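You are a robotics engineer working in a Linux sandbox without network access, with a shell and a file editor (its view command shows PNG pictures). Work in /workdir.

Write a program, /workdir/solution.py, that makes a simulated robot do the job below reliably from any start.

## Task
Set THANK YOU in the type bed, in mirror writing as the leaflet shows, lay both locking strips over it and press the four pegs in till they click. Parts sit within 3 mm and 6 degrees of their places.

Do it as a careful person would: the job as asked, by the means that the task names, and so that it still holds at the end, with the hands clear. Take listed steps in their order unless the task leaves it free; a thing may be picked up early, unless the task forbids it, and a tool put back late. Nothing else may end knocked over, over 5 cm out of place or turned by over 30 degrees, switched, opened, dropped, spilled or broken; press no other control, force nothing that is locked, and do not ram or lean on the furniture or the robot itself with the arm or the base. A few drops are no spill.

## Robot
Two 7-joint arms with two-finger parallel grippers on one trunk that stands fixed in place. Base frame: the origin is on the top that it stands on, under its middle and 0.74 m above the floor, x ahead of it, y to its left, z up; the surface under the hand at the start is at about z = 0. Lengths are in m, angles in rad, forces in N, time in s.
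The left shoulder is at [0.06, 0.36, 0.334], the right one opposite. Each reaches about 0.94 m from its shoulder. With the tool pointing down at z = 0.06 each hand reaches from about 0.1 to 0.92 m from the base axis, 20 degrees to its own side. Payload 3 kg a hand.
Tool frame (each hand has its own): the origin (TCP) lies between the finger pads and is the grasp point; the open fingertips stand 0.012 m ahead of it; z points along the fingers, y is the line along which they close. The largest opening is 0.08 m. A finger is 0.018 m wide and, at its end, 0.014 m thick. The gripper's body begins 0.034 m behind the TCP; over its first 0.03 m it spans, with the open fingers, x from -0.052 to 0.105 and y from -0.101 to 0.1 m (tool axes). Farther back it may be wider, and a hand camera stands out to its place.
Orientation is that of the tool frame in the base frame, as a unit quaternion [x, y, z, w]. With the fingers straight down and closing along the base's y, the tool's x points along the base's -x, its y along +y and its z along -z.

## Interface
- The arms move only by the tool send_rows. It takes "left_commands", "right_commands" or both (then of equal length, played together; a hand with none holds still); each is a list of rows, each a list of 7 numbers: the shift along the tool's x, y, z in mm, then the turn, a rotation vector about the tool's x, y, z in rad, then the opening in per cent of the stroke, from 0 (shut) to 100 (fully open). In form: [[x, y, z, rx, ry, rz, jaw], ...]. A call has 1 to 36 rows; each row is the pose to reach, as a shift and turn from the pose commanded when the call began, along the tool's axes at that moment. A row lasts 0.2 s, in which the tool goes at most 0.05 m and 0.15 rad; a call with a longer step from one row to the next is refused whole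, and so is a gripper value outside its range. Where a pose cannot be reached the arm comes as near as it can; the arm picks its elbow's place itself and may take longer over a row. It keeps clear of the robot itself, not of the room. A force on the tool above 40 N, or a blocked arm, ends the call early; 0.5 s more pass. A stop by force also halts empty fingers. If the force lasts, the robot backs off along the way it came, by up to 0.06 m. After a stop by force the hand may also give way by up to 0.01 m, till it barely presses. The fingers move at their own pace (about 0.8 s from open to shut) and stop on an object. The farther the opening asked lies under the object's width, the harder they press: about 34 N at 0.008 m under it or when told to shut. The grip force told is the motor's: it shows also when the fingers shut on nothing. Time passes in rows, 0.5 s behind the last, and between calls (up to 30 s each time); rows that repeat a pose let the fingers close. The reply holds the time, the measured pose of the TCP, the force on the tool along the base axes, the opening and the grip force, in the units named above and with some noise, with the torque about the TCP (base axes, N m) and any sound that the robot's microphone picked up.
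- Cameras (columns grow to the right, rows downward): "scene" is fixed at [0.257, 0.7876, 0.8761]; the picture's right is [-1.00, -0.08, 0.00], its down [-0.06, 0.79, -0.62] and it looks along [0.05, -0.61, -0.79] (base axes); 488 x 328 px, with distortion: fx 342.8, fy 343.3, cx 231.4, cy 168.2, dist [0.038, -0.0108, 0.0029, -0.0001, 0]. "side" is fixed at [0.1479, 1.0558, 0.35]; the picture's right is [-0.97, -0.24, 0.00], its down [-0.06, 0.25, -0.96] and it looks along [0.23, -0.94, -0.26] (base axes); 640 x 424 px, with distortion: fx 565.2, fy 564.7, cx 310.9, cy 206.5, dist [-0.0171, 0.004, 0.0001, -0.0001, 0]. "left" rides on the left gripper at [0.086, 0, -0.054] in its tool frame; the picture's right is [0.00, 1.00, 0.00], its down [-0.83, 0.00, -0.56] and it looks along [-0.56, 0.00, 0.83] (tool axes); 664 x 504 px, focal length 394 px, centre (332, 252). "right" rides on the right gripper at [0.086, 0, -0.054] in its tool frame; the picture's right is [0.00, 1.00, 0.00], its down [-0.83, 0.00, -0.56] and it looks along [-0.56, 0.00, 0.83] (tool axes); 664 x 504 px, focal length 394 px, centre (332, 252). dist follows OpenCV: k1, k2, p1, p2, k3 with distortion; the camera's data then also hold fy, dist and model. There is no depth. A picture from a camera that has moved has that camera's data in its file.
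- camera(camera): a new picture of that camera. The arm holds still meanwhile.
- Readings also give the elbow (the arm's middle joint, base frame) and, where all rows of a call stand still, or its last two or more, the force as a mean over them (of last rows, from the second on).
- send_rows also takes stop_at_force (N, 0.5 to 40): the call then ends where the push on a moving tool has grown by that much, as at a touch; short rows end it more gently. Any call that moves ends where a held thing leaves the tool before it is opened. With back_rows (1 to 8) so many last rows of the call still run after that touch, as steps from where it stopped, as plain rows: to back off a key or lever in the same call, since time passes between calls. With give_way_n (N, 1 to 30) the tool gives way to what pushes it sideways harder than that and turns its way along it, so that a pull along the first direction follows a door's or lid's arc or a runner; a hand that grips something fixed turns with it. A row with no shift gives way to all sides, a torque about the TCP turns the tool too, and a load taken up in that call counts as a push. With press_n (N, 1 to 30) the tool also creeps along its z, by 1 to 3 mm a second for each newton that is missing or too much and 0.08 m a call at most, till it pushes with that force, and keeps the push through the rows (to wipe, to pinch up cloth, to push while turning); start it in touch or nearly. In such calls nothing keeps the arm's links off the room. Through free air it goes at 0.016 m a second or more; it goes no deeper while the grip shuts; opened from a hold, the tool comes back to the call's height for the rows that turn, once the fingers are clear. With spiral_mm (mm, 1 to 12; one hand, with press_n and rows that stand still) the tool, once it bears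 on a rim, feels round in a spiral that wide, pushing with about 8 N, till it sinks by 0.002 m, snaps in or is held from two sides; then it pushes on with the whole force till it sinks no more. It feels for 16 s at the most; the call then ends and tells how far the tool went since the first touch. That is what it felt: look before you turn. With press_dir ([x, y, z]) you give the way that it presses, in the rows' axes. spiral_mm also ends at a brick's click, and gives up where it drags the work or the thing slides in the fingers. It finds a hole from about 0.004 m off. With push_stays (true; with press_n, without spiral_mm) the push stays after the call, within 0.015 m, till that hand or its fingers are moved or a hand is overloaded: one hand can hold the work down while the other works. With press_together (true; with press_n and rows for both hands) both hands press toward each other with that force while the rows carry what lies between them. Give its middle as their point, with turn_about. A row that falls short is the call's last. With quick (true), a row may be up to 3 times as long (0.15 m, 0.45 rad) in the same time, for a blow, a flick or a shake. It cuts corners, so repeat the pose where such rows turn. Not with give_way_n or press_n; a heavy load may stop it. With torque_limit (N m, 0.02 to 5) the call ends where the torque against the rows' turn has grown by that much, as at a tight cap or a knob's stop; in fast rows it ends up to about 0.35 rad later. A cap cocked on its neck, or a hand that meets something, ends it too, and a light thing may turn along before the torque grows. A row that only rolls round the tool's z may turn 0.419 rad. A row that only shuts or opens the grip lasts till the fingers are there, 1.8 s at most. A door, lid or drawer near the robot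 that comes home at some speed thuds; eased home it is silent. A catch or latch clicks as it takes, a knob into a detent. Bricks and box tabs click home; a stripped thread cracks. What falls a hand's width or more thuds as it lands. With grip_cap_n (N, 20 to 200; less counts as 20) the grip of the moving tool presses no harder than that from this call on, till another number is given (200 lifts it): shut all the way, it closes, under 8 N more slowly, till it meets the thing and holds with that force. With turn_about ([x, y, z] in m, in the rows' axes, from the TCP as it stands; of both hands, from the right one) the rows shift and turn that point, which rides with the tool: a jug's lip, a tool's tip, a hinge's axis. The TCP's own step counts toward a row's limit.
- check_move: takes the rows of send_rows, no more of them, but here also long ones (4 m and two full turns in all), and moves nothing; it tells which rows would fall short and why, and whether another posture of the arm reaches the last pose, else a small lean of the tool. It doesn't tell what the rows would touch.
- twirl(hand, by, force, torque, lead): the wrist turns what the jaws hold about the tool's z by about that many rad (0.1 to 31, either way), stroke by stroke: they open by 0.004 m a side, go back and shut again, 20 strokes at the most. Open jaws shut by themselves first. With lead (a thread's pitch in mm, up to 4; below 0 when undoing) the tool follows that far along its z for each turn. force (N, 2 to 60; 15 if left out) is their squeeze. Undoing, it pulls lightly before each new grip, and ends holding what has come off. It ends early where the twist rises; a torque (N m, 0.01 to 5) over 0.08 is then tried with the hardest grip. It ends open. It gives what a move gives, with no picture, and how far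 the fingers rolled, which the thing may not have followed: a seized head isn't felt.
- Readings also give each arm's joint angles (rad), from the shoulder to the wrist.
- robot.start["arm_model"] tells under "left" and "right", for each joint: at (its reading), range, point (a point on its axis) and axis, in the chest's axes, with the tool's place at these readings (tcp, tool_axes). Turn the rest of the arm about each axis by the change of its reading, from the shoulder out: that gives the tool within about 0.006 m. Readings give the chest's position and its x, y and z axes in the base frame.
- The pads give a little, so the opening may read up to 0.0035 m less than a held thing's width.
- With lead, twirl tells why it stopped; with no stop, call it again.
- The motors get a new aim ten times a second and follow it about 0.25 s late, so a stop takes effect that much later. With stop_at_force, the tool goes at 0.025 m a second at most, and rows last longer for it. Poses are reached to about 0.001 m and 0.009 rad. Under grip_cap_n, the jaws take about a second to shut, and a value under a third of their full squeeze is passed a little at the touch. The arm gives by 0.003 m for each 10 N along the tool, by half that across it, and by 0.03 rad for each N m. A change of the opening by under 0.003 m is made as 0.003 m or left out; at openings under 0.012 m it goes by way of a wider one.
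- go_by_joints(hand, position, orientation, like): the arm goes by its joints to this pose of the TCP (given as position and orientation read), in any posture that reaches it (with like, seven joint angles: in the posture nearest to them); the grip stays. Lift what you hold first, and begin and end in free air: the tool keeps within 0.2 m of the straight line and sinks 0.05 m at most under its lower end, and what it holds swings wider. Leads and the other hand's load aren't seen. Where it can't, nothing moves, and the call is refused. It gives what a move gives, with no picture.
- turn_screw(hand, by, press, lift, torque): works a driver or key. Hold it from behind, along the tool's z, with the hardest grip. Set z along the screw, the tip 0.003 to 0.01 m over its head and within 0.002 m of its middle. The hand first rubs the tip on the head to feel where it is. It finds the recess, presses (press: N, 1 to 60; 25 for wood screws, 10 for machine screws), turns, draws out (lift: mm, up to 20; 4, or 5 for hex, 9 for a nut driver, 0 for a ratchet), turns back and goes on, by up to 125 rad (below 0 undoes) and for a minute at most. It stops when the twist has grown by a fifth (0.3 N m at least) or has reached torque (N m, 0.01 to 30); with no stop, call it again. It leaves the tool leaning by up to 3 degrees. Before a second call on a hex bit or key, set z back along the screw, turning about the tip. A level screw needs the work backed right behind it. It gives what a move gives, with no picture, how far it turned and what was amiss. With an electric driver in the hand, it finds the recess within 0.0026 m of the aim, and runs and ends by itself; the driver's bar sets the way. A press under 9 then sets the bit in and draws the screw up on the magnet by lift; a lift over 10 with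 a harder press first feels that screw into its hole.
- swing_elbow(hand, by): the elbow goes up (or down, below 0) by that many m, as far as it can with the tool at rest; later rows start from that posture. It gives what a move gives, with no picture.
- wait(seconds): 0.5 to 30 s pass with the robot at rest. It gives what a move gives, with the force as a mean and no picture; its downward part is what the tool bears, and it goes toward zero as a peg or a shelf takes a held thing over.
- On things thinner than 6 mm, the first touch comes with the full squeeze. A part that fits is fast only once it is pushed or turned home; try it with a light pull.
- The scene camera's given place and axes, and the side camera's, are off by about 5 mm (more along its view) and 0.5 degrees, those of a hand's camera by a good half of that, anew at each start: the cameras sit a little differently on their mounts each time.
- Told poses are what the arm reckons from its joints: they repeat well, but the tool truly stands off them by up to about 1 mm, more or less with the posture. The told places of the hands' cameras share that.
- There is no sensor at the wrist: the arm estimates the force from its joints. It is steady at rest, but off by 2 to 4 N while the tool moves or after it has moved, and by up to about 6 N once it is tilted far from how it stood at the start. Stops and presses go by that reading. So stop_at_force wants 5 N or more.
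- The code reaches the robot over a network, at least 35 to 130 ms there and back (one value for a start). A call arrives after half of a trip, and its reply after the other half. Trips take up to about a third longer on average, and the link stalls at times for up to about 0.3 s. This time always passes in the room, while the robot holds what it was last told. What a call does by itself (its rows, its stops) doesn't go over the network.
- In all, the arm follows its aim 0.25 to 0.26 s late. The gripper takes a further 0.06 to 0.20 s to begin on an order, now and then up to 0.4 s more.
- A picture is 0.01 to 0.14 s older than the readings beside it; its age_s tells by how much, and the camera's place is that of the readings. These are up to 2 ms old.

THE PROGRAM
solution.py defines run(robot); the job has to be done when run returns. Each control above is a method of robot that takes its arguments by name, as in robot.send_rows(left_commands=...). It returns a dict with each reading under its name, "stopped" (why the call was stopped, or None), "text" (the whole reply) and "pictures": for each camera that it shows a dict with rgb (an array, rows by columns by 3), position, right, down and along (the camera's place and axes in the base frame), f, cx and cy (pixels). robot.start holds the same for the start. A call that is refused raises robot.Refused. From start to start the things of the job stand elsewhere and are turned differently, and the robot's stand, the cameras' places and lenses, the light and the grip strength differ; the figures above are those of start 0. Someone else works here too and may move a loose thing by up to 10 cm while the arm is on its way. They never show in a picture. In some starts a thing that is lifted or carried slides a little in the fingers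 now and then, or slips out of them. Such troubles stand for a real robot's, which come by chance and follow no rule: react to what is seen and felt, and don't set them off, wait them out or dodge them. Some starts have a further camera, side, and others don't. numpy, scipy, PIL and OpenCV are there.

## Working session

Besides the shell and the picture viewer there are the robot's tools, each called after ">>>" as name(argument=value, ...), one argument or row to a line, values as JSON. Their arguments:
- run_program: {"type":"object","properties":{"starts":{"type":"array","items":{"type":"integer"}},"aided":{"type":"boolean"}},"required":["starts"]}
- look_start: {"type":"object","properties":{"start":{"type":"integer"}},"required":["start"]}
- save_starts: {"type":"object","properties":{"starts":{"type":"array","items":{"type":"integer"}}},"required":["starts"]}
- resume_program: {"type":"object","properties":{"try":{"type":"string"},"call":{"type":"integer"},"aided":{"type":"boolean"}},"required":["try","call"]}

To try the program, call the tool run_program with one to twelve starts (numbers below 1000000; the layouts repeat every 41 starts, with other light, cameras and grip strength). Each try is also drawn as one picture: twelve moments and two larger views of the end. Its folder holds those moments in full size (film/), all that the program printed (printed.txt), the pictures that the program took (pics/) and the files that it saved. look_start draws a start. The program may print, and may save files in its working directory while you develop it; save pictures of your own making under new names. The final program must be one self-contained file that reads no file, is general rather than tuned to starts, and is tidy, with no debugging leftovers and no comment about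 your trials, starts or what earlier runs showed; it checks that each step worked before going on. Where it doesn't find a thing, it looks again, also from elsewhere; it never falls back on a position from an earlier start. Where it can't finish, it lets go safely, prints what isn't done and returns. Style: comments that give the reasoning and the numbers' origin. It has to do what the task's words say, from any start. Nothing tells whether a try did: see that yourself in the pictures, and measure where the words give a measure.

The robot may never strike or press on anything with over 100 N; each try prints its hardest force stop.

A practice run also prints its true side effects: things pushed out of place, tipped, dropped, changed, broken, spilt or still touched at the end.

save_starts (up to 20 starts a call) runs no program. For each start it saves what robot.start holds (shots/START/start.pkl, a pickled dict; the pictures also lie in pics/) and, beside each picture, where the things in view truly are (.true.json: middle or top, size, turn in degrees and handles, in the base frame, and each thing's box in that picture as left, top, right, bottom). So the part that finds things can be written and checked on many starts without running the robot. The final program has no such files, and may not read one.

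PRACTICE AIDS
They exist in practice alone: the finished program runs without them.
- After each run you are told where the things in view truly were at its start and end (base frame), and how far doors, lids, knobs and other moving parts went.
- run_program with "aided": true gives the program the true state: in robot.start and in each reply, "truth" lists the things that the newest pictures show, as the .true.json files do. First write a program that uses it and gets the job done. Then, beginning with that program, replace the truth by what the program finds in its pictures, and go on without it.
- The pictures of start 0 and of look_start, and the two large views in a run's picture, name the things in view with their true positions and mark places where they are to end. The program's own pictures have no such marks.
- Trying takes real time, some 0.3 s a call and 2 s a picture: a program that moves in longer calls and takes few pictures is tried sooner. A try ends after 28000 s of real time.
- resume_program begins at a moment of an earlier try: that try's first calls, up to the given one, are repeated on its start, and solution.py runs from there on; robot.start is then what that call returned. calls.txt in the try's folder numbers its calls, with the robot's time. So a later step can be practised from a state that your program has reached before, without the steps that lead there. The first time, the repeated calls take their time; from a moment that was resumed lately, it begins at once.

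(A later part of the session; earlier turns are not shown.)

```bash
cd /workdir && ls && ls src dev && wc -l src/* && cat src/p1_geometry* src/p2_arm*
```

```text
dev
joints.txt
log.txt
pics
runs
shots
solution.py
src
start0
summ.py
dev:
ba.py
ba2.py
base0.py
beds.pkl
beds.py
build.py
cal7.npy
drops.py
elb.py
feas.py
lg.sh
lib.py
m1.py
m2.py
mock.py
mont.py
pegs.sh
plot.py
pr.py
pr2.py
resume.py
src_v020
src_v024
src_v027
src_v032
sub.py
sum.py
t1.py
t2.py
t3.py
t4.py
t5.py
t6.py
t7.py
t8.py
t9.py
t_search.py
t_search2.py
t_tilt.py
tail_collect.py
tail_drop.py
tail_log.py
tail_peg.py
tail_probe.py
tail_save.py
tail_x.py
truth.py
util.py

src:
p1_geometry.py
p2_arm.py
p3_vision.py
p4_plan.py
p5_job.py
   384 src/p1_geometry.py
   415 src/p2_arm.py
   697 src/p3_vision.py
   234 src/p4_plan.py
   517 src/p5_job.py
  2247 total
"""Set THANK YOU in the type bed, lay both locking strips over it and peg them down.

Outline:
  1. The hand cameras look over the table and find the bed, the leaflet and the parts.
     Each camera's mount is then calibrated on the bed's pockets.
  2. The blocks, the strips and the pegs go in, in the leaflet's order. Every part is
     measured just before it is gripped, again in the fingers together with its place, and
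     once more after it is let go.
  3. A part that no arm can take straight to its place is first put down in a free spot.
  4. The pegs lie on their sides: one hand holds the shank and the other takes the head.

Lengths are in m unless multiplied by MM. Sizes of the parts, the hand and the stand were
measured in calibrated hand-camera pictures, to about 0.2 mm for the parts and 3 mm for the rest.
"""
import itertools
from collections import namedtuple
from contextlib import suppress
from functools import cache, cached_property

import cv2
import numpy as np
from scipy.ndimage import gaussian_filter1d
from scipy.optimize import least_squares
from scipy.sparse.csgraph import dijkstra
from scipy.spatial.distance import cdist
from scipy.spatial.transform import Rotation

MM = 1e-3
DEG = np.pi / 180
SIDES = ("left", "right")


class Setback(Exception):
    """A step did not work out. The job looks at the table again and tries anew."""


class Refusal(Setback):
    """The robot did not take a command."""


class Unreachable(Setback):
    """No hand can take a part where it lies."""


class Lost(Setback):
    """A part is not where it should be; it was last known to be at `place`."""

    def __init__(self, part, place, reason):
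        super().__init__(f"{part} {reason}")
        self.part, self.place = part, place


# ---------------------------------------------------------------- poses (4 x 4 matrices)

def shift(x=0.0, y=0.0, z=0.0):
    pose = np.eye(4)
    pose[:3, 3] = x, y, z
    return pose


def turn(axis, angle):
    i, j = {"x": (1, 2), "y": (2, 0), "z": (0, 1)}[axis]
    pose = np.eye(4)
    pose[i, i] = pose[j, j] = np.cos(angle)
    pose[j, i], pose[i, j] = np.sin(angle), -np.sin(angle)
    return pose


def from_twist(twist):
    """Pose from a shift and a rotation vector."""
    pose = shift(*twist[:3])
    pose[:3, :3] = cv2.Rodrigues(np.array(twist[3:6], float))[0]
    return pose


def to_twist(pose):
    return np.r_[pose[:3, 3], Rotation.from_matrix(pose[:3, :3]).as_rotvec()]


def inverse(pose):
    result = np.eye(4)
    result[:3, :3] = pose[:3, :3].T
    result[:3, 3] = -pose[:3, :3].T @ pose[:3, 3]
    return result


def apply(pose, points):
    return np.asarray(points, float) @ pose[:3, :3].T + pose[:3, 3]


def apart(a, b):
    """Distance and angle between two poses."""
    twist = to_twist(inverse(a) @ b)
    return np.linalg.norm(twist[:3]), np.linalg.norm(twist[3:])


def wrap(angle):
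    return (angle + np.pi) % (2 * np.pi) - np.pi


def flat(x, y, yaw=0.0, z=0.0):
    return shift(x, y, z) @ turn("z", yaw)


def heading(pose):
    return np.arctan2(pose[1, 0], pose[0, 0])


def tool_pose(position, yaw=0.0, pitch=0.0):
    """Fingers down. At yaw 0 the camera is on the robot's side; a positive pitch raises it."""
    return shift(*position) @ turn("z", yaw) @ turn("y", pitch) @ np.diag([-1.0, 1.0, -1.0, 1.0])


def lean(tool):
    """The angle by which the fingers are off straight down."""
    return np.arccos(np.clip(-tool[2, 2], -1, 1))


def between(a, b, step=0.03, turn_step=0.12):
    """Poses along the straight way from a (left out) to b."""
    twist = to_twist(inverse(a) @ b)
    count = max(np.linalg.norm(twist[:3]) / step, np.linalg.norm(twist[3:]) / turn_step, 1)
    count = int(np.ceil(count))
    return [a @ from_twist(twist * k / count) for k in range(1, count + 1)]


# ---------------------------------------------------------------- the things of the job
# Bed frame: origin on the table under its middle, x along the rows to the reader's right,
# y toward the long row. Blocks and strips: origin in the middle of the underside, a block's
# y is its letter's "up". Pegs: origin under the head, z toward the head's top.

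BED_SIZE = (220 * MM, 124 * MM)
BED_TOP = 22 * MM
POCKET_SIZE = (25 * MM, 29 * MM)
POCKET_DEPTH = 10 * MM
PITCH = 30 * MM
ROW_Y = {"long": 29 * MM, "short": -29 * MM}
SOCKET_TOP = BED_TOP + 4 * MM
SOCKET_RADII = (4.6 * MM, 9.85 * MM)
# The leaflet's view from above, left to right: both words run backwards.
ROW_TEXT = {"long": "KNAHT", "short": "UOY"}
HOLE_X = {"long": 90 * MM, "short": 60 * MM}

FOOT = (24 * MM, 28 * MM, 14 * MM)
BODY = (20 * MM, 24 * MM, 35 * MM)
BLOCK_TOP = 38 * MM
LETTER_TOP = BED_TOP - POCKET_DEPTH + BLOCK_TOP
STRIP_LENGTH = {"long": 204 * MM, "short": 144 * MM}
STRIP_WIDTH, STRIP_THICK = 38 * MM, 8 * MM
WINDOW = (21.5 * MM, 25.5 * MM)
HEAD_RADIUS, SHANK_RADIUS, PEG_HALF = 9 * MM, 4 * MM, 12 * MM
PEG_SNAP = 4.5 * MM    # how far above its place a peg first bears on its socket
PEG_SLOPE = 25 * DEG   # of a peg that rests on its head's rim and its shank's tip
RACK_SIZE = (170 * MM, 30 * MM, 20 * MM)
LEAFLET_WIDTH, LEAFLET_HEIGHT, LEAFLET_LEAN = 0.42, 0.265, 28 * DEG


def pocket_places(row):
    count = len(ROW_TEXT[row])
    return [((k - (count - 1) / 2) * PITCH, ROW_Y[row]) for k in range(count)]


LETTER_PLACE = {letter: shift(x, y, BED_TOP - POCKET_DEPTH) for row in ROW_TEXT
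                for letter, (x, y) in zip(ROW_TEXT[row], pocket_places(row))}
STRIP_PLACE = {row: shift(0, y, SOCKET_TOP) for row, y in ROW_Y.items()}
PEG_PLACES = [STRIP_PLACE[row] @ shift(end * HOLE_X[row], 0, STRIP_THICK)
              for row in ROW_Y for end in (-1, 1)]

# A solid is a box with the given half sizes, grown all round by `pad`.
Solid = namedtuple("Solid", "pose half pad")


def solid(pose, size, low=0.0, pad=0.0):
    """A box that stands on the frame's plane z = low and ends at z = size[2]."""
    half = np.array([size[0], size[1], size[2] - low]) / 2
    return Solid(pose @ shift(z=low + half[2]), half, pad)


TABLE_TOP = solid(np.eye(4), (4.0, 4.0, 0.0), -1.0)


def slab(size, heights, x=0.0, y=0.0):
    """The corners of a box."""
    return np.array([(x + i * size[0] / 2, y + j * size[1] / 2, z)
                     for i in (-1, 1) for j in (-1, 1) for z in heights])


def disc(radius, heights, x=0.0, y=0.0, corners=32):
    """Points on the rims of a cylinder."""
    return np.array([(x + radius * np.cos(a), y + radius * np.sin(a), z)
                     for a in np.arange(corners) * 2 * np.pi / corners for z in heights])


class Part:
    """A loose thing: a letter block (named by its letter), a strip ("long", "short") or a peg."""

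    def __init__(self, name, pose, seen_from=np.inf):
        self.name = name
        self.kind = "peg" if name == "peg" else "strip" if name in ROW_Y else "block"
        self.pose = pose
        self.seen_from = seen_from   # the camera's distance when the pose was taken
        self.placed = False
        self.troubles = 0            # how often it could not be taken or set

    def __str__(self):
        return {"peg": "a peg", "strip": f"the {self.name} strip"}.get(self.kind, f"block {self.name}")

    def off(self, pose):
        """How far it is from this pose, seen from above."""
        return np.linalg.norm(self.pose[:2, 3] - pose[:2, 3])

    def on_table(self):
        """Whether it rests on the table in one of the ways that a single picture can tell."""
        upright, height = self.pose[2, 2:]
        if self.kind != "peg":
            return upright > 0.997 and abs(height) < 3 * MM
        if abs(upright) > 0.997:
            return abs(height - PEG_HALF) < 3 * MM
        return -0.08 < upright < np.sin(PEG_SLOPE) + 0.08 and abs(height - HEAD_RADIUS) < 3 * MM

    def solids(self, pose=None, pad=0.0):
        pose = self.pose if pose is None else pose
        if self.kind == "block":
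            return [solid(pose, FOOT, pad=pad), solid(pose, (*BODY[:2], BLOCK_TOP), pad=pad)]
        if self.kind == "strip":
            return [solid(pose, (STRIP_LENGTH[self.name], STRIP_WIDTH, STRIP_THICK), pad=pad)]
        return [solid(pose, (2 * HEAD_RADIUS, 2 * HEAD_RADIUS, PEG_HALF), pad=pad),
                solid(pose, (2 * SHANK_RADIUS, 2 * SHANK_RADIUS, 0), -PEG_HALF, pad)]

    def points(self, step=0.024):
        """Points of the part in its own frame, at most a step apart, to test it against others."""
        if self.kind == "peg":
            corners = max(8, int(2 * np.pi * HEAD_RADIUS / step))
            return np.vstack([disc(HEAD_RADIUS, (0, PEG_HALF), corners=corners),
                              disc(SHANK_RADIUS, (0, -PEG_HALF), corners=corners)])
        points = []
        for box in self.solids(np.eye(4)):
            steps = [np.linspace(-h, h, int(2 * h / step) + 2) for h in box.half]
            points += list(apply(box.pose, list(itertools.product(*steps))))
        return np.array(points)


# ---------------------------------------------------------------- the hand and the stand

FINGER_TIP = 12 * MM
CAMERA_IN_TOOL = np.array([[0, -0.8263, -0.5633, 0.086], [1, 0, 0, 0],
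                           [0, -0.5633, 0.8263, -0.054], [0, 0, 0, 1]])
LOOK_DOWN = np.arctan2(0.5633, 0.8263)  # the pitch at which the camera looks straight down


def grid_spheres(xs, ys, zs, radius):
    return [(x, y, z, radius) for x in xs for y in ys for z in zs]


# Spheres (x, y, z, radius; mm, tool axes) that fill the hand. A finger's y counts from its pad.
FINGER_SPHERES = MM * np.array(
    grid_spheres((-6, 0, 6), (3, 11.5), (9, -2), 3) + grid_spheres((-4, 4), (13,), (-11,), 6)
    + grid_spheres((-4, 4), (19,), (-22,), 8))
HAND_SPHERES = MM * np.array(
    grid_spheres((-11, 11), range(-92, 93, 23), (-44,), 10)          # underside of the body
    + grid_spheres((0,), range(-80, 81, 32), (-66, -100), 23)        # body
    + grid_spheres((-47,), (-14, 0, 14), (-50, -78), 6)              # box on the back
    + [(93, 0, -66, 20), (68, 0, -76, 9), (46, 0, -85, 9)]           # camera and its stalk
    + grid_spheres((0,), (0,), (-135, -175, -215, -255), 48)         # wrist
    + [(45, -45, -135, 28)])                                         # handle on the wrist


def hand_spheres(opening):
    finger = FINGER_SPHERES + [0, opening / 2, 0, 0]
    return np.vstack([finger, finger * [1, -1, 1, 1], HAND_SPHERES])


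def stand_solids(shoulders):
    """The mast at the origin (foot, bracket, slanting pole) and the two arms' pedestals.
    The robot will not let a hand within 0.1 m of a pedestal's axis."""
    pad = 5 * MM
    solids = [Solid(shift(z=0.01), np.array([0.01, 0.01, 0.035]), 0.04 + pad),
              solid(shift(-0.015), (0.17, 0.054, 0.109), 0.087, 2 * MM),
              Solid(shift(z=0.1) @ turn("y", -0.23) @ shift(z=0.4), np.array([0, 0, 0.4]), 0.025)]
    for x, y, z in shoulders:
        solids += [Solid(shift(x, y, z / 2), np.array([0, 0, z / 2]), 0.097 + pad),
                   Solid(shift(x, y, z), np.zeros(3), 0.105 + pad),
                   solid(shift(x - 0.07, y), (0.17, 0.19, 0.02), pad=pad),
                   solid(shift(x - 0.07, y), (0.15, 0.14, 0.09), pad=pad)]
    return solids


def leaflet_solids(leaflet):
    """The leaning board and the wall. The frame lies under the middle of the board's front
    edge, with y toward the wall, which is 0.21 m behind that edge and bears a pin board
    and, from 0.85 m up, a shelf."""
    length = LEAFLET_HEIGHT / np.cos(LEAFLET_LEAN)
    board = leaflet @ turn("x", -LEAFLET_LEAN) @ shift(y=0.005)
    return [solid(board, (LEAFLET_WIDTH, 0.01, length), pad=7 * MM),
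            solid(leaflet @ shift(y=0.13), (LEAFLET_WIDTH, 0.1, 0.14), pad=7 * MM),
            solid(leaflet @ shift(y=0.1), (LEAFLET_WIDTH, 0.2, 0.004), pad=3 * MM),
            solid(leaflet @ shift(y=0.68), (4.0, 1.0, 2.0), -1.0),
            solid(leaflet @ shift(y=0.45), (4.0, 1.0, 2.0), 0.84)]


class Obstacles:
    """Solids and spheres, stacked for quick distance tests."""

    def __init__(self, solids, spheres=None):
        frames = np.array([inverse(s.pose) for s in solids])
        self.axes = frames[:, :3, :3].transpose(0, 2, 1)
        self.offsets = frames[:, None, :3, 3]
        self.halves = np.array([s.half for s in solids])[:, None]
        self.pads = np.array([s.pad for s in solids])[:, None]
        self.spheres = spheres

    def distances(self, points):
        """From each point to the nearest obstacle; negative inside one."""
        beyond = np.abs(points @ self.axes + self.offsets) - self.halves
        outside = np.sqrt((np.maximum(beyond, 0) ** 2).sum(2)) + np.minimum(beyond.max(2), 0)
        nearest = (outside - self.pads).min(0)
        if self.spheres is None:
            return nearest
        return np.minimum(nearest, (cdist(points, self.spheres[:, :3]) - self.spheres[:, 3]).min(1))

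    def gap(self, spheres):
        return (self.distances(spheres[:, :3]) - spheres[:, 3]).min()

    def let_see(self, eye, points):
        """Which of the points have a free line of sight. The obstacles are drawn 7 mm too large."""
        lines = np.linspace(np.atleast_2d(points), eye, 60)[2:]
        return (self.distances(lines.reshape(-1, 3)).reshape(len(lines), -1) > -7 * MM).all(0)


def sphere_gap(a, b):
    return (cdist(a[:, :3], b[:, :3]) - a[:, 3:] - b[:, 3]).min()


def moved_spheres(pose, spheres):
    return np.c_[apply(pose, spheres[:, :3]), spheres[:, 3]]


def as_spheres(points, radius=0.0):
    return np.c_[points, np.full(len(points), radius)]


class Table:
    """What is known of the work place."""

    def __init__(self, stand):
        self.stand = stand
        self.bed = self.leaflet = self.rack = None
        self.parts = []

    def part_at(self, name, place):
        """The part that has been set at this place of the bed, if any."""
        return next((part for part in self.parts if part.placed and part.name == name
                     and apart(part.pose, self.bed @ place)[0] < 0.01), None)

    def known(self, name, pose):
        """The listed part that a sighting is of, if any. Pegs differ by their places alone."""
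        return next((part for part in self.parts
                     if part.name == name and (name != "peg" or part.off(pose) < 0.017)), None)

    def tall_solids(self):
        return self.stand + ([] if self.leaflet is None else leaflet_solids(self.leaflet))
< truncated lines 435-570 >
... spheres(self, joints, hand):
        """Spheres round the shoulder and upper arm (5), the elbow and forearm (8), and the hand."""
        pose, points, axes = self.forward(joints)
        shoulder, upper, elbow, wrist = points[1], points[2], points[3], points[5]
        centres = [shoulder + s * axes[1] for s in (-0.07, 0.07)]
        centres += [shoulder + s * (upper - shoulder) for s in (0.25, 0.5, 0.75)]
        centres += [elbow + s * axes[3] for s in (-0.06, 0.06)]
        centres += [wrist - s * self.sense * axes[4] for s in (0.1, 0.2, 0.3)]
        centres += [wrist + s * axes[5] for s in (-0.03, 0.03, 0.075)]
        return np.vstack([as_spheres(centres, 0.06), moved_spheres(pose, hand)])

    def gap(self, obstacles, joints, hand=None):
        """Clearance of the arm, and the hand if one is given, from the obstacles, and of the hand
        from its own upper arm."""
        spheres = self.spheres(joints, HAND_SPHERES if hand is None else hand)
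        return min(obstacles.gap(spheres[4:13] if hand is None else spheres[4:]),
                   sphere_gap(spheres[13:], spheres[:5]))


ARM_GAP = 0.04       # kept between the two arms; the robot itself stops them at about 0.02 m


class Arm:
    """Plans and commands the moves of one arm, and keeps track of what it holds.

    Rows swing the elbow sideways bit by bit, and the robot does not keep it off the room. So rows
    are used only for short straight moves, and all longer ways go by joints.
    """

    def __init__(self, job, side):
        self.job, self.side = job, side
        start = job.robot.start
        chest = shift(*start["chest position"])
        chest[:3, :3] = np.array(start["chest axes"]).T
        self.model = Kinematics(start["arm_model"][side], chest)
        self.outward = 1 if side == "left" else -1   # the sign of y on its own side
        self.opening = self.width                    # as last asked for
        self.mount = np.eye(4)   # the camera's true place, seen from its told place
        self.bed = None          # the bed's pose as this arm reckons it
        self.held = None         # the part in the fingers
        self.grasp = None        # how it was taken
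        self.in_hand = None      # and its pose in the tool frame
        self.failed = []         # tool poses that did not work in the present step
        self.trail = []          # the postures that it has come by

    def read(self, name):
        return np.array(self.job.reply[f"{self.side}_{name}"], float)

    @property
    def other(self):
        return next(arm for arm in self.job.arms if arm is not self)

    @property
    def pose(self):
        pose = shift(*self.read("position"))
        pose[:3, :3] = Rotation.from_quat(self.read("orientation")).as_matrix()
        return pose

    @property
    def joints(self):
        return self.read("joint angles")

    @property
    def width(self):
        return float(self.read("grip_width"))

    def has_failed(self, tool):
        return any(np.linalg.norm(tool[:3, 3] - pose[:3, 3]) < 0.01 and apart(tool, pose)[1] < 0.1
                   for pose in self.failed)

    def strain(self, tool):
        """Lower for the poses that the arm takes with ease."""
        bearing, radius, twist = self.model.polar(tool)
        return 3 * lean(tool) + 0.1 * abs(twist) + 0.1 * abs(bearing) + abs(radius - 0.45)

    # -- commands

    def rows(self, poses):
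        """Rows count from the measured pose, so each call makes up for the lag of the last."""
        origin, jaw = inverse(self.pose), float(np.clip(self.opening / 0.08 * 100, 0, 100))
        twists = [to_twist(origin @ pose) for pose in poses]
        return {f"{self.side}_commands": [[*(twist[:3] / MM).tolist(), *twist[3:].tolist(), jaw]
                                          for twist in twists]}

    def allows(self, poses):
        """Ask the robot whether it would get through these poses."""
        try:
            answer = self.job.robot.check_move(**self.rows(poses))
        except self.job.robot.Refused:
            return False
        return f"{self.side} hand would fall short" not in answer

    def command(self, control, **arguments):
        """Make a move and see that the load is still there. Returns why it stopped early, or None."""
        stopped = self.job.call(control, **arguments)["stopped"]
        if self.held and not self.holds(self.grasp):
            part, self.held, place = self.held, None, self.pose[:3, 3]
            if place[2] < 0.09:   # it may have come to rest close by
                self.move(shift(z=0.04) @ self.pose)
            raise Lost(part, place, f"slipped out of the {self.side} hand")
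        return stopped

    def send(self, poses, **options):
        """Run through these poses, one a row. Returns why the arm stopped early, or None."""
        # 20 rows turn less than half a turn, so their rotation vectors do not flip.
        for first in range(0, len(poses), 20):
            batch = poses[first:first + 20]
            lead_in = between(self.pose, batch[0], 0.045, 0.145)[:-1]
            if len(lead_in) > 1:
                return "it fell short"
            if stopped := self.command("send_rows", **self.rows(lead_in + batch), **options):
                return stopped
        return None

    def move(self, goal, step=0.03, **options):
        """Straight to the goal, and one row more to settle."""
        return self.send(between(self.pose, goal, step) + [goal], **options)

    def settle(self, goal):
        """Friction in the joints leaves up to 1 mm; nudging halves that."""
        for _ in range(3):
            distance, angle = apart(self.pose, goal)
            if distance < 0.35 * MM and angle < 0.006:
                break
            self.move(goal)

    def swing(self, joints):
        """Move all joints evenly to this posture."""
        # The robot wants the tool within 0.2 m of a straight line; legs of 1.2 rad keep it so.
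        legs = int(abs(joints - self.joints)[:6].max() / 1.2) + 1
        self.trail.append(self.joints)
        for end in np.linspace(self.joints, joints, legs + 1)[1:]:
            poses = [self.model.forward(each)[0] for each in self.model.line(self.joints, end)[1:]]
            goal = poses[-1]
            try:
                stopped = self.command(
                    "go_by_joints", hand=self.side, position=goal[:3, 3].tolist(), like=end.tolist(),
                    orientation=Rotation.from_matrix(goal[:3, :3]).as_quat().tolist())
            except Refusal:   # in tight places only rows will do
                stopped = self.send(poses) if self.allows(poses[:20]) else "the robot refused"
            distance, angle = apart(self.pose, goal)
            if stopped or distance > 0.01 or angle > 0.05:
                raise Setback(f"the {self.side} hand did not get there: {stopped or 'it fell short'}")

    def set_jaw(self, opening):
        self.opening = opening
        self.send([self.pose] * 2)

    def holds(self, grasp):
        """The pads give, so the opening reads up to 3.5 mm under the part's width.
        In a skew grasp the part may turn to a narrower side."""
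        least = 3 * MM if grasp.hold == "skew" else grasp.width - 4 * MM
        return least < self.width < grasp.width + 3 * MM

    def grip(self, part, grasp, in_hand):
        """Shut the jaws; returns whether they stopped at the part's width."""
        opening = self.opening
        self.set_jaw(0.0)
        if not self.holds(grasp):
            self.set_jaw(opening)
            return False
        # The pads have turned the part square to them and pushed it to the middle.
        x, _, z, _, swivel, _ = to_twist(in_hand @ grasp.tool)
        self.in_hand = shift(x, 0, z) @ turn("y", swivel) @ inverse(grasp.tool)
        self.held, self.grasp = part, grasp
        return True

    def release(self, opening=None):
        """Open the jaws. A force on the tool halts them; then the hand eases off and tries again."""
        self.held, opening = None, opening or self.grasp.opening
        for _ in range(3):
            self.set_jaw(opening)
            if self.width > opening - 3.5 * MM:
                break
            self.move(shift(z=MM) @ self.pose)

    def look(self):
        picture = self.job.robot.camera(camera=self.side)["pictures"][self.side]
        return View(picture, self)

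    # -- clearance

    def fingers(self):
        """The fingers as convex pieces in the base frame."""
        pad = slab((18 * MM, 15 * MM), (-5 * MM, FINGER_TIP), 0, 7 * MM)
        stem = np.vstack([slab((19 * MM, 13 * MM), [-3 * MM], 0, 9 * MM),
                          slab((24 * MM, 20 * MM), [-36 * MM], 0, 19 * MM)])
        return [apply(self.pose, (piece + [0, self.width / 2, 0]) * [1, sign, 1])
                for piece in (pad, stem) for sign in (-1, 1)]

    def hand(self):
        """Spheres of the hand and its load, in the tool frame."""
        spheres = hand_spheres(self.width)
        if self.held is None:
            return spheres
        return np.vstack([spheres, as_spheres(apply(self.in_hand, self.held.points()))])

    def spheres(self):
        """The whole arm as it stands."""
        return self.model.spheres(self.joints, self.hand())

    def travel_obstacles(self, spheres=None):
        # Unseen or moved parts are allowed for by a slab over the whole table, a block high.
        slab = TABLE_TOP._replace(pad=BLOCK_TOP)
        return Obstacles(self.job.table.solids(without=[self.held, self.other.held]) + [slab],
                         spheres)

    def posture(self, obstacles, goal, then=None, swung=False):
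        """Joints for the goal, from which rows can go on to `then`, with the arm 3 mm clear at
        both; None if there are none. The hand itself is the caller's concern."""
        for joints in self.model.postures(goal, swung):
            ends = [joints] if then is None else [joints, self.model.trace(joints, then)]
            if all(end is not None and self.model.gap(obstacles, end) > 3 * MM for end in ends):
                return joints
        return None

    # -- routes

    def route(self, final, obstacles):
        """The postures to pass on a free way to the final one, or None."""
        model, hand = self.model, self.hand()
        plain, scattered = model.waypoints(self.joints, final)
        # Out of a tight corner, the way in may be the only one.
        stops = np.array([self.joints, final, *plain, *self.trail[-10:], *scattered])
        tight = [(model.forward(end)[0][:3, 3], model.gap(obstacles, end, hand)) for end in stops[:2]]

        def surcharge(a, b):
            """A leg needs 12 mm of room and is better with 30 mm. Ends that are tighter than
            that are left and reached at a widening gap."""
            line, extra = model.line(a, b), 0
            for joints in np.roll(line, len(line) // 2, axis=0):
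                place, gap = model.forward(joints)[0][:3, 3], model.gap(obstacles, joints, hand)
                widening = min(room - 1.5 * MM + (0.08 if room > 0 else 0.5) * np.linalg.norm(place - end)
                               for end, room in tight)
                if gap < min(12 * MM, widening):
                    return np.inf
                if gap < min(30 * MM, widening):
                    extra = 2
            return extra

        # A leg costs its time, counted in rad, with 0.6 for starting and stopping. Only the legs
        # of the shortest way are tested, until one way has passed whole; 250 tests take seconds.
        costs, tested = cdist(stops, stops, "chebyshev") + 0.6, set()
        costs[-len(scattered):] += 1
        while len(tested) < 250:
            lengths, onward = dijkstra(costs.T, indices=1, return_predecessors=True)
            if np.isinf(lengths[0]):
                break
            way = [0]
            while way[-1] != 1:
                way.append(onward[way[-1]])
            leg = next((leg for leg in zip(way, way[1:]) if leg not in tested), None)
            if leg is None:
                return stops[way[1:]]
            tested.add(leg)
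            costs[leg] += surcharge(*stops[list(leg)])
        return None

    def travel(self, goal, then=None, keep_free=None, make_room=True):
        """Go to a pose in free air, from which rows are to go on to the pose `then`. The other
        arm first makes room, also round the spheres of keep_free."""
        model, obstacles, hand = self.model, self.travel_obstacles(), self.hand()
        try:
            final = self.posture(obstacles, goal, then, swung=True)
            way = None if final is None else self.route(final, obstacles)
            if way is not None and make_room:
                corners = [self.joints, *way] + ([] if then is None else [model.trace(final, then)])
                swept = np.vstack([model.spheres(joints, hand) for a, b in zip(corners, corners[1:])
                                   for joints in model.line(a, b, 0.08)[1:]]
                                  + ([] if keep_free is None else [keep_free]))
                if sphere_gap(swept, self.other.spheres()) < ARM_GAP:
                    self.other.park(swept)
            if way is None or not self.pass_other(final):
                raise Setback(f"the {self.side} hand has no free way to {goal[:3, 3].round(2)}")
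            if then is not None and not self.allows([goal, then]):
                raise Setback(f"the {self.side} hand may not go to {then[:3, 3].round(2)}")
        except Lost:
            raise
        except Setback:
            self.failed += [goal] if then is None else [goal, then]
            raise

    def pass_other(self, final):
        """Take a way that leads past the other arm; returns whether there was one."""
        way = self.route(final, self.travel_obstacles(self.other.spheres() + [0, 0, 0, 0.01]))
        for joints in [] if way is None else way:
            self.swing(joints)
        return way is not None

    def park(self, keep_free=None):
        """Fold the arm up near its own shoulder, as clear of the given spheres as it can be."""
        present = self.other.spheres()
        keep_free = present if keep_free is None else np.vstack([keep_free, present])
        obstacles, hand, choices = self.travel_obstacles(), self.hand(), []
        for height, bearing in itertools.product((0.42, 0.25), (35, 0, 70, -30, 100, -55, 125)):
            goal = self.model.from_polar(self.outward * bearing * DEG, 0.33, height)
            for joints in self.model.postures(goal):
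                if self.model.gap(obstacles, joints, hand) > 0.025:
                    room = sphere_gap(self.model.spheres(joints, hand), keep_free)
                    choices.append((min(round(room, 2), 2 * ARM_GAP), joints))
        for _, joints in sorted(choices, key=lambda choice: -choice[0])[:4]:
            if abs(joints - self.joints).max() < 0.15 or self.pass_other(joints):
                return
```

```bash
cd /workdir && cat src/p4_plan*
```

```text
# ---------------------------------------------------------------- choosing grasps

# hold: which end the pads take. "top" and "bottom" come along the part's axis, "upper" and
# "lower" from the side; those four leave the other end free for the other hand. "skew" takes
# the part any way round, only to get it out of a corner.
# tool: the tool's pose in the part's frame; square: the same without any slant.
# width: the part's, between the pads; opening: the jaws', on the way in and out.
Grasp = namedtuple("Grasp", "hold tool square width opening")

# The TCP's height on the part's axis, and the part's size there. The pads reach 12 mm ahead and
# 9 mm to the side, so each hold stays 1.5 to 4 mm from the next step in the part or the table.
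HEAD, SHANK = (2 * HEAD_RADIUS,) * 2, (2 * SHANK_RADIUS,) * 2
HOLDS = {
    "block": {"top": (30 * MM, BODY), "upper": (26 * MM, BODY),
              "bottom": (0, FOOT), "lower": (5 * MM, FOOT)},
    "peg": {"top": (14.5 * MM, HEAD), "upper": (10.5 * MM, HEAD),
            "bottom": (-14.5 * MM, SHANK), "lower": (-11 * MM, SHANK)},
    "strip": {"top": (14 * MM, (None, STRIP_WIDTH))},
}
HOLD_PITCH = {"top": 0, "upper": np.pi / 2, "bottom": np.pi, "lower": -np.pi / 2}
OPPOSITE = {"lower": "top", "bottom": "upper"}
# Pitches of the hand in degrees. At -35 its camera, at 60 its back comes down to the table.
PITCHES = (0, 15, -12, 30, -25, 42, -35, 49, 54, 60)


def slanted(hold, square, width, pitch=0, room=11 * MM):
    """The hand leans about the pads' middle, 5 mm ahead of the TCP. A slanted finger's corner
    reaches lower, so the hand stays back by as much."""
    ahead, pitch = 5 * MM, pitch * DEG
    back = (FINGER_TIP - ahead) * (np.cos(pitch) - 1) + 9 * MM * abs(np.sin(pitch))
    tool = square @ shift(z=ahead - back) @ turn("y", pitch) @ shift(z=-ahead)
    return Grasp(hold, tool, square, width, width + room)


@cache
def grasps(kind):
    """Square grasps, and slanted ones that keep the hand's body off something tall."""
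    yaws = {"block": range(0, 360, 90), "peg": range(0, 360, 10), "strip": (0, 180)}[kind]
    offsets = (0, -0.03, 0.03, -0.06, 0.06) if kind == "strip" else (0,)
    result = []
    for (hold, (height, size)), yaw, x in itertools.product(HOLDS[kind].items(), yaws, offsets):
        square = tool_pose((x, 0, height), yaw * DEG, HOLD_PITCH[hold])
        width = size[yaw % 180 == 0]
        if hold in ("upper", "lower"):
            square = square @ shift(z=-5 * MM)   # the fingertips end 2 mm above the table
        # Leaning further than 15 degrees over a lying block, the pads would catch its wider foot.
        result += [slanted(hold, square, width, pitch)
                   for pitch in (PITCHES if hold in ("top", "upper") else [0])
                   if pitch <= 15 or (kind, hold) != ("block", "upper")]
        if (kind, hold) == ("peg", "lower"):     # so shallow that the hand clears set letters
            result.append(slanted(hold, square @ shift(z=-3.6 * MM), width))
    return result


def skew_grasps(part, depths):
    """Grasps from any side, with the fingertips so many mm under the part's highest point.
    A strip may also be taken by a bar between two windows, with the hand along the strip."""
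    if part.kind == "strip":
        for (x, _), yaw, pitch in itertools.product(pocket_places(part.name)[1:], (-90, 90), PITCHES):
            square = tool_pose((x - PITCH / 2, 0, 14 * MM), yaw * DEG)
            yield slanted("skew", square, PITCH - WINDOW[0], pitch, 7 * MM)
    points = apply(part.pose, part.points(3 * MM))
    tips = {max(points[:, 2].max() - depth * MM, 2 * MM) for depth in depths}
    for yaw, tip in itertools.product(np.arange(0, 360, 15) * DEG, tips):
        frame = turn("z", yaw)
        x, y, _ = apply(inverse(frame), points[points[:, 2] > tip]).T
        # The pads go between the two places where they will first touch.
        touch = (x[y > y.max() - MM].mean() + x[y < y.min() + MM].mean()) / 2
        square = frame @ tool_pose((touch, (y.max() + y.min()) / 2, tip + FINGER_TIP))
        if np.ptp(y) < 0.06:
            yield from (slanted("skew", inverse(part.pose) @ square, np.ptp(y), pitch)
                        for pitch in PITCHES)


def slant(grasp):
    return np.arccos(np.clip(grasp.tool[:3, 2] @ grasp.square[:3, 2], -1, 1))


def hover(tool, height=0.052):
    """Back along the fingers, and up as far as it takes for them to clear all blocks."""
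    return shift(z=height * (1 + tool[2, 2])) @ tool @ shift(z=-height)


def alike(part, place):
    """The poses that can't be told from this one."""
    turns = 36 if part.kind == "peg" else 2 if part.name in HALF_TURN_ALIKE else 1
    return [place @ turn("z", 2 * np.pi * k / turns) for k in range(turns)]


class Planner:
    """Finds grasps and poses that the arms can reach without touching anything else."""

    def __init__(self, job, part, place):
        self.arms, self.table, self.part, self.place = job.arms, job.table, part, place
        self.others, self.points = Obstacles(self.table.solids(without=[part])), part.points()
        self.obstacles = Obstacles(self.table.solids(without=[part]) + [TABLE_TOP._replace(pad=-MM)])
        self.stand, self.room = Obstacles(self.table.stand), job.arms[0].travel_obstacles()
        self.known = {}

    def fits(self, arm, tool, opening, barely=False):
        """Whether the arm reaches this pose, and the hand has room there and on the way in.
        Barely: with less room, or with the elbow swung aside."""
        hand, room = hand_spheres(opening), 0.5 * MM if barely else 1.5 * MM
        return (all(self.obstacles.gap(moved_spheres(hover(tool, height), hand)) > room
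                    for height in (0, 0.02, 0.052))
                and not arm.has_failed(tool)
                and arm.posture(self.room, hover(tool), tool, swung=barely) is not None)

    def cramped(self, tool):
        """Close to the stand the robot's own guard may have the last word."""
        return self.stand.gap(moved_spheres(tool, HAND_SPHERES)) < 0.02

    def setting(self, arm, grasp):
        """The place, turned as suits, that this arm can bring the part to in this grasp."""
        # Across their other side, blocks leave no room for the fingers between them.
        if grasp.hold != "top" or slant(grasp) > 0.01 or grasp.width == BODY[0]:
            return None
        places = alike(self.part, self.place)
        if self.part.kind == "peg":   # the fingers best close across the row
            ease = [abs((place @ grasp.tool)[0, 1]) for place in places]
        else:
            ease = [0] * len(places)
        ranked = sorted(range(len(places)),
                        key=lambda k: ease[k] + 0.1 * arm.strain(arm.bed @ places[k] @ grasp.tool))
        return next((places[k] for k in ranked
                     if self.fits(arm, arm.bed @ places[k] @ grasp.tool, grasp.width + 7 * MM,
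                                  barely=self.part.troubles > 0)), None)

    def leads_on(self, arm, grasp):
        """Whether this grasp leads to the place, or to a handover that helps."""
        if (self.part.kind, grasp.hold) == ("peg", "lower"):   # an upright peg can't be put down
            arm, grasp = arm.other, grasps("peg")[0]
        key = arm, id(grasp)
            self.known[key] = grasp.hold in OPPOSITE or self.setting(arm, grasp) is not None

    def pickings(self, pose, choices, onward=False, most_lean=62 * DEG, spare=0.0, barely=False):
        """(arm, grasp) that can take a part at this pose, the easiest first."""
        pairs = [(arm, grasp) for grasp in choices for arm in self.arms
                 if lean(pose @ grasp.square) < min(most_lean, 48 * DEG)
                 and lean(pose @ grasp.tool) < most_lean]

        def cost(arm, grasp):
            """A strip held off its middle hangs askew; a skew grasp is surest narrow and deep."""
            tool = pose @ grasp.tool
            return (arm.strain(tool) + 5 * abs(grasp.square[0, 3]) * (self.part.kind == "strip")
                    + 30 * (grasp.width + tool[2, 3]) * (grasp.hold == "skew"))

        return ((arm, grasp) for arm, grasp in sorted(pairs, key=lambda pair: cost(*pair))
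                if (not onward or self.leads_on(arm, grasp))
                and self.fits(arm, pose @ grasp.tool, grasp.opening + spare, barely))

    def picking(self):
        """The best (arm, grasp) for the part where it lies."""
        pose, choices = self.part.pose, grasps(self.part.kind)
        square = [grasp for grasp in choices if slant(grasp) < 0.01]
        if not any(self.leads_on(arm, grasp) for grasp in square if grasp.hold == "top"
                   for arm in self.arms):
            raise Unreachable("no hand can get at the place")
        # The shallow grips are for a part that is sunk between others: a peg that has fallen
        # between the two strips stands out by 6 mm.
        deep = list(skew_grasps(self.part, (19, 14.5)))
        pair = (next(self.pickings(pose, square, onward=True), None)
                or next(self.pickings(pose, choices), None)
                or next(self.pickings(pose, deep), None)
                or next(self.pickings(pose, choices + deep, barely=True), None)
                or next(self.pickings(pose, skew_grasps(self.part, (11, 8, 6, 4.5)), barely=True), None))
        if pair is None:
            raise Unreachable(f"no hand can get at {self.part}")
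        return pair

    def clearance(self, pose):
        """How far the part would be from all other things at this pose."""
        return self.others.distances(apply(pose, self.points)).min()

    def goes_on_from(self, pose, wobble):
        """Whether the part can be taken on toward its place from this pose, even if it settles
        differently by this angle. A toppled block tilts by 6 degrees when it is let go."""
        choices = [grasp for grasp in grasps(self.part.kind) if slant(grasp) < 0.01]
        return any(not self.cramped(pose @ grasp.tool)
                   and all(self.fits(arm, shift(z=0.01) @ pose @ grasp.tool @ turn(axis, angle), grasp.opening)
                           for axis in "xyz" for angle in {-wobble, wobble})
                   for arm, grasp in self.pickings(pose, choices, True, 0.2, 0.01))

    def resting(self, arm):
        """A free spot for the held part, from which it can be taken on to its place."""
        square = arm.grasp.square
        points = apply(tool_pose((0, 0, 0)) @ inverse(square), self.points)
        height = -points[:, 2].min()
        # Round the bed, on the robot's side of the leaflet: there is nothing but parts there.
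        front = (inverse(self.table.bed) @ self.table.leaflet)[1, 3] - 0.05
        spots = [(self.table.bed @ shift(x, y))[:2, 3] for x in np.arange(-0.39, 0.4, 0.03)
                 for y in np.arange(front, -0.2, -0.03)]
        spots.sort(key=lambda spot: np.linalg.norm(spot - arm.pose[:2, 3]))
        for clearance, wobble in ((0.03, 0.17), (0.015, 0.17), (0.015, 0), (0.02, None)):
            for spot in spots:
                if self.others.gap(as_spheres([(*spot, 0.01)], 0.009 + clearance)) < 0:
                    continue
                for yaw in heading(self.table.bed) + np.arange(8) * np.pi / 4:
                    pose = tool_pose((*spot, height), yaw) @ inverse(square)
                    tool = pose @ inverse(arm.in_hand)
                    if (self.clearance(pose) > clearance
                            and not self.cramped(tool) and self.fits(arm, tool, arm.width + 0.02)
                            and (wobble is None or self.goes_on_from(pose, wobble))):
                        return pose
        raise Setback(f"there is no free spot for {self.part}")

    def meeting(self, giver):
        """The giver's pose and the taker's grasp for a handover. The hands form a V, back to
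        back, which leaves their cameras on the outside."""
        taker, hold = giver.other, OPPOSITE[giver.grasp.hold]
        facing = turn("y", np.pi / 2) @ turn("z", np.pi)
        grasp = min((each for each in grasps(self.part.kind) if each.hold == hold),
                    key=lambda each: apart(giver.in_hand @ each.tool, facing)[1] + slant(each))
        bed = Obstacles([solid(self.table.bed, (*BED_SIZE, 1.0))])
        places = [(x, y, z, yaw) for z in (0.11, 0.17, 0.24) for yaw in (0, -20, 20, -40)
                  for x in (0.42, 0.38, 0.34, 0.46, 0.3, 0.26) for y in (0, -0.07, 0.07, 0.14)]
        # A part that falls here should not fall into the bed.
        places.sort(key=lambda place: bed.gap(as_spheres([place[:3]])) < 0.03)
        hand = hand_spheres(0.04)
        for *place, yaw in places:
            giving = tool_pose(place, (yaw - 90 * giver.outward) * DEG, -45 * DEG)
            taking = giving @ giver.in_hand @ grasp.tool
            # The giver backs off afterwards, the taker comes up from behind.
            back = shift(z=-0.07)
            moves = [(giver, giving, giving @ back), (taker, taking @ back, taking)]
            if all(not arm.has_failed(first) and not arm.has_failed(last)
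                   and min(self.room.gap(moved_spheres(pose, hand)) for pose in (first, last)) > 15 * MM
                   and arm.posture(self.room, first, last) is not None for arm, first, last in moves):
                return giving, grasp
        raise Setback("there is no room for the hands to meet")
```

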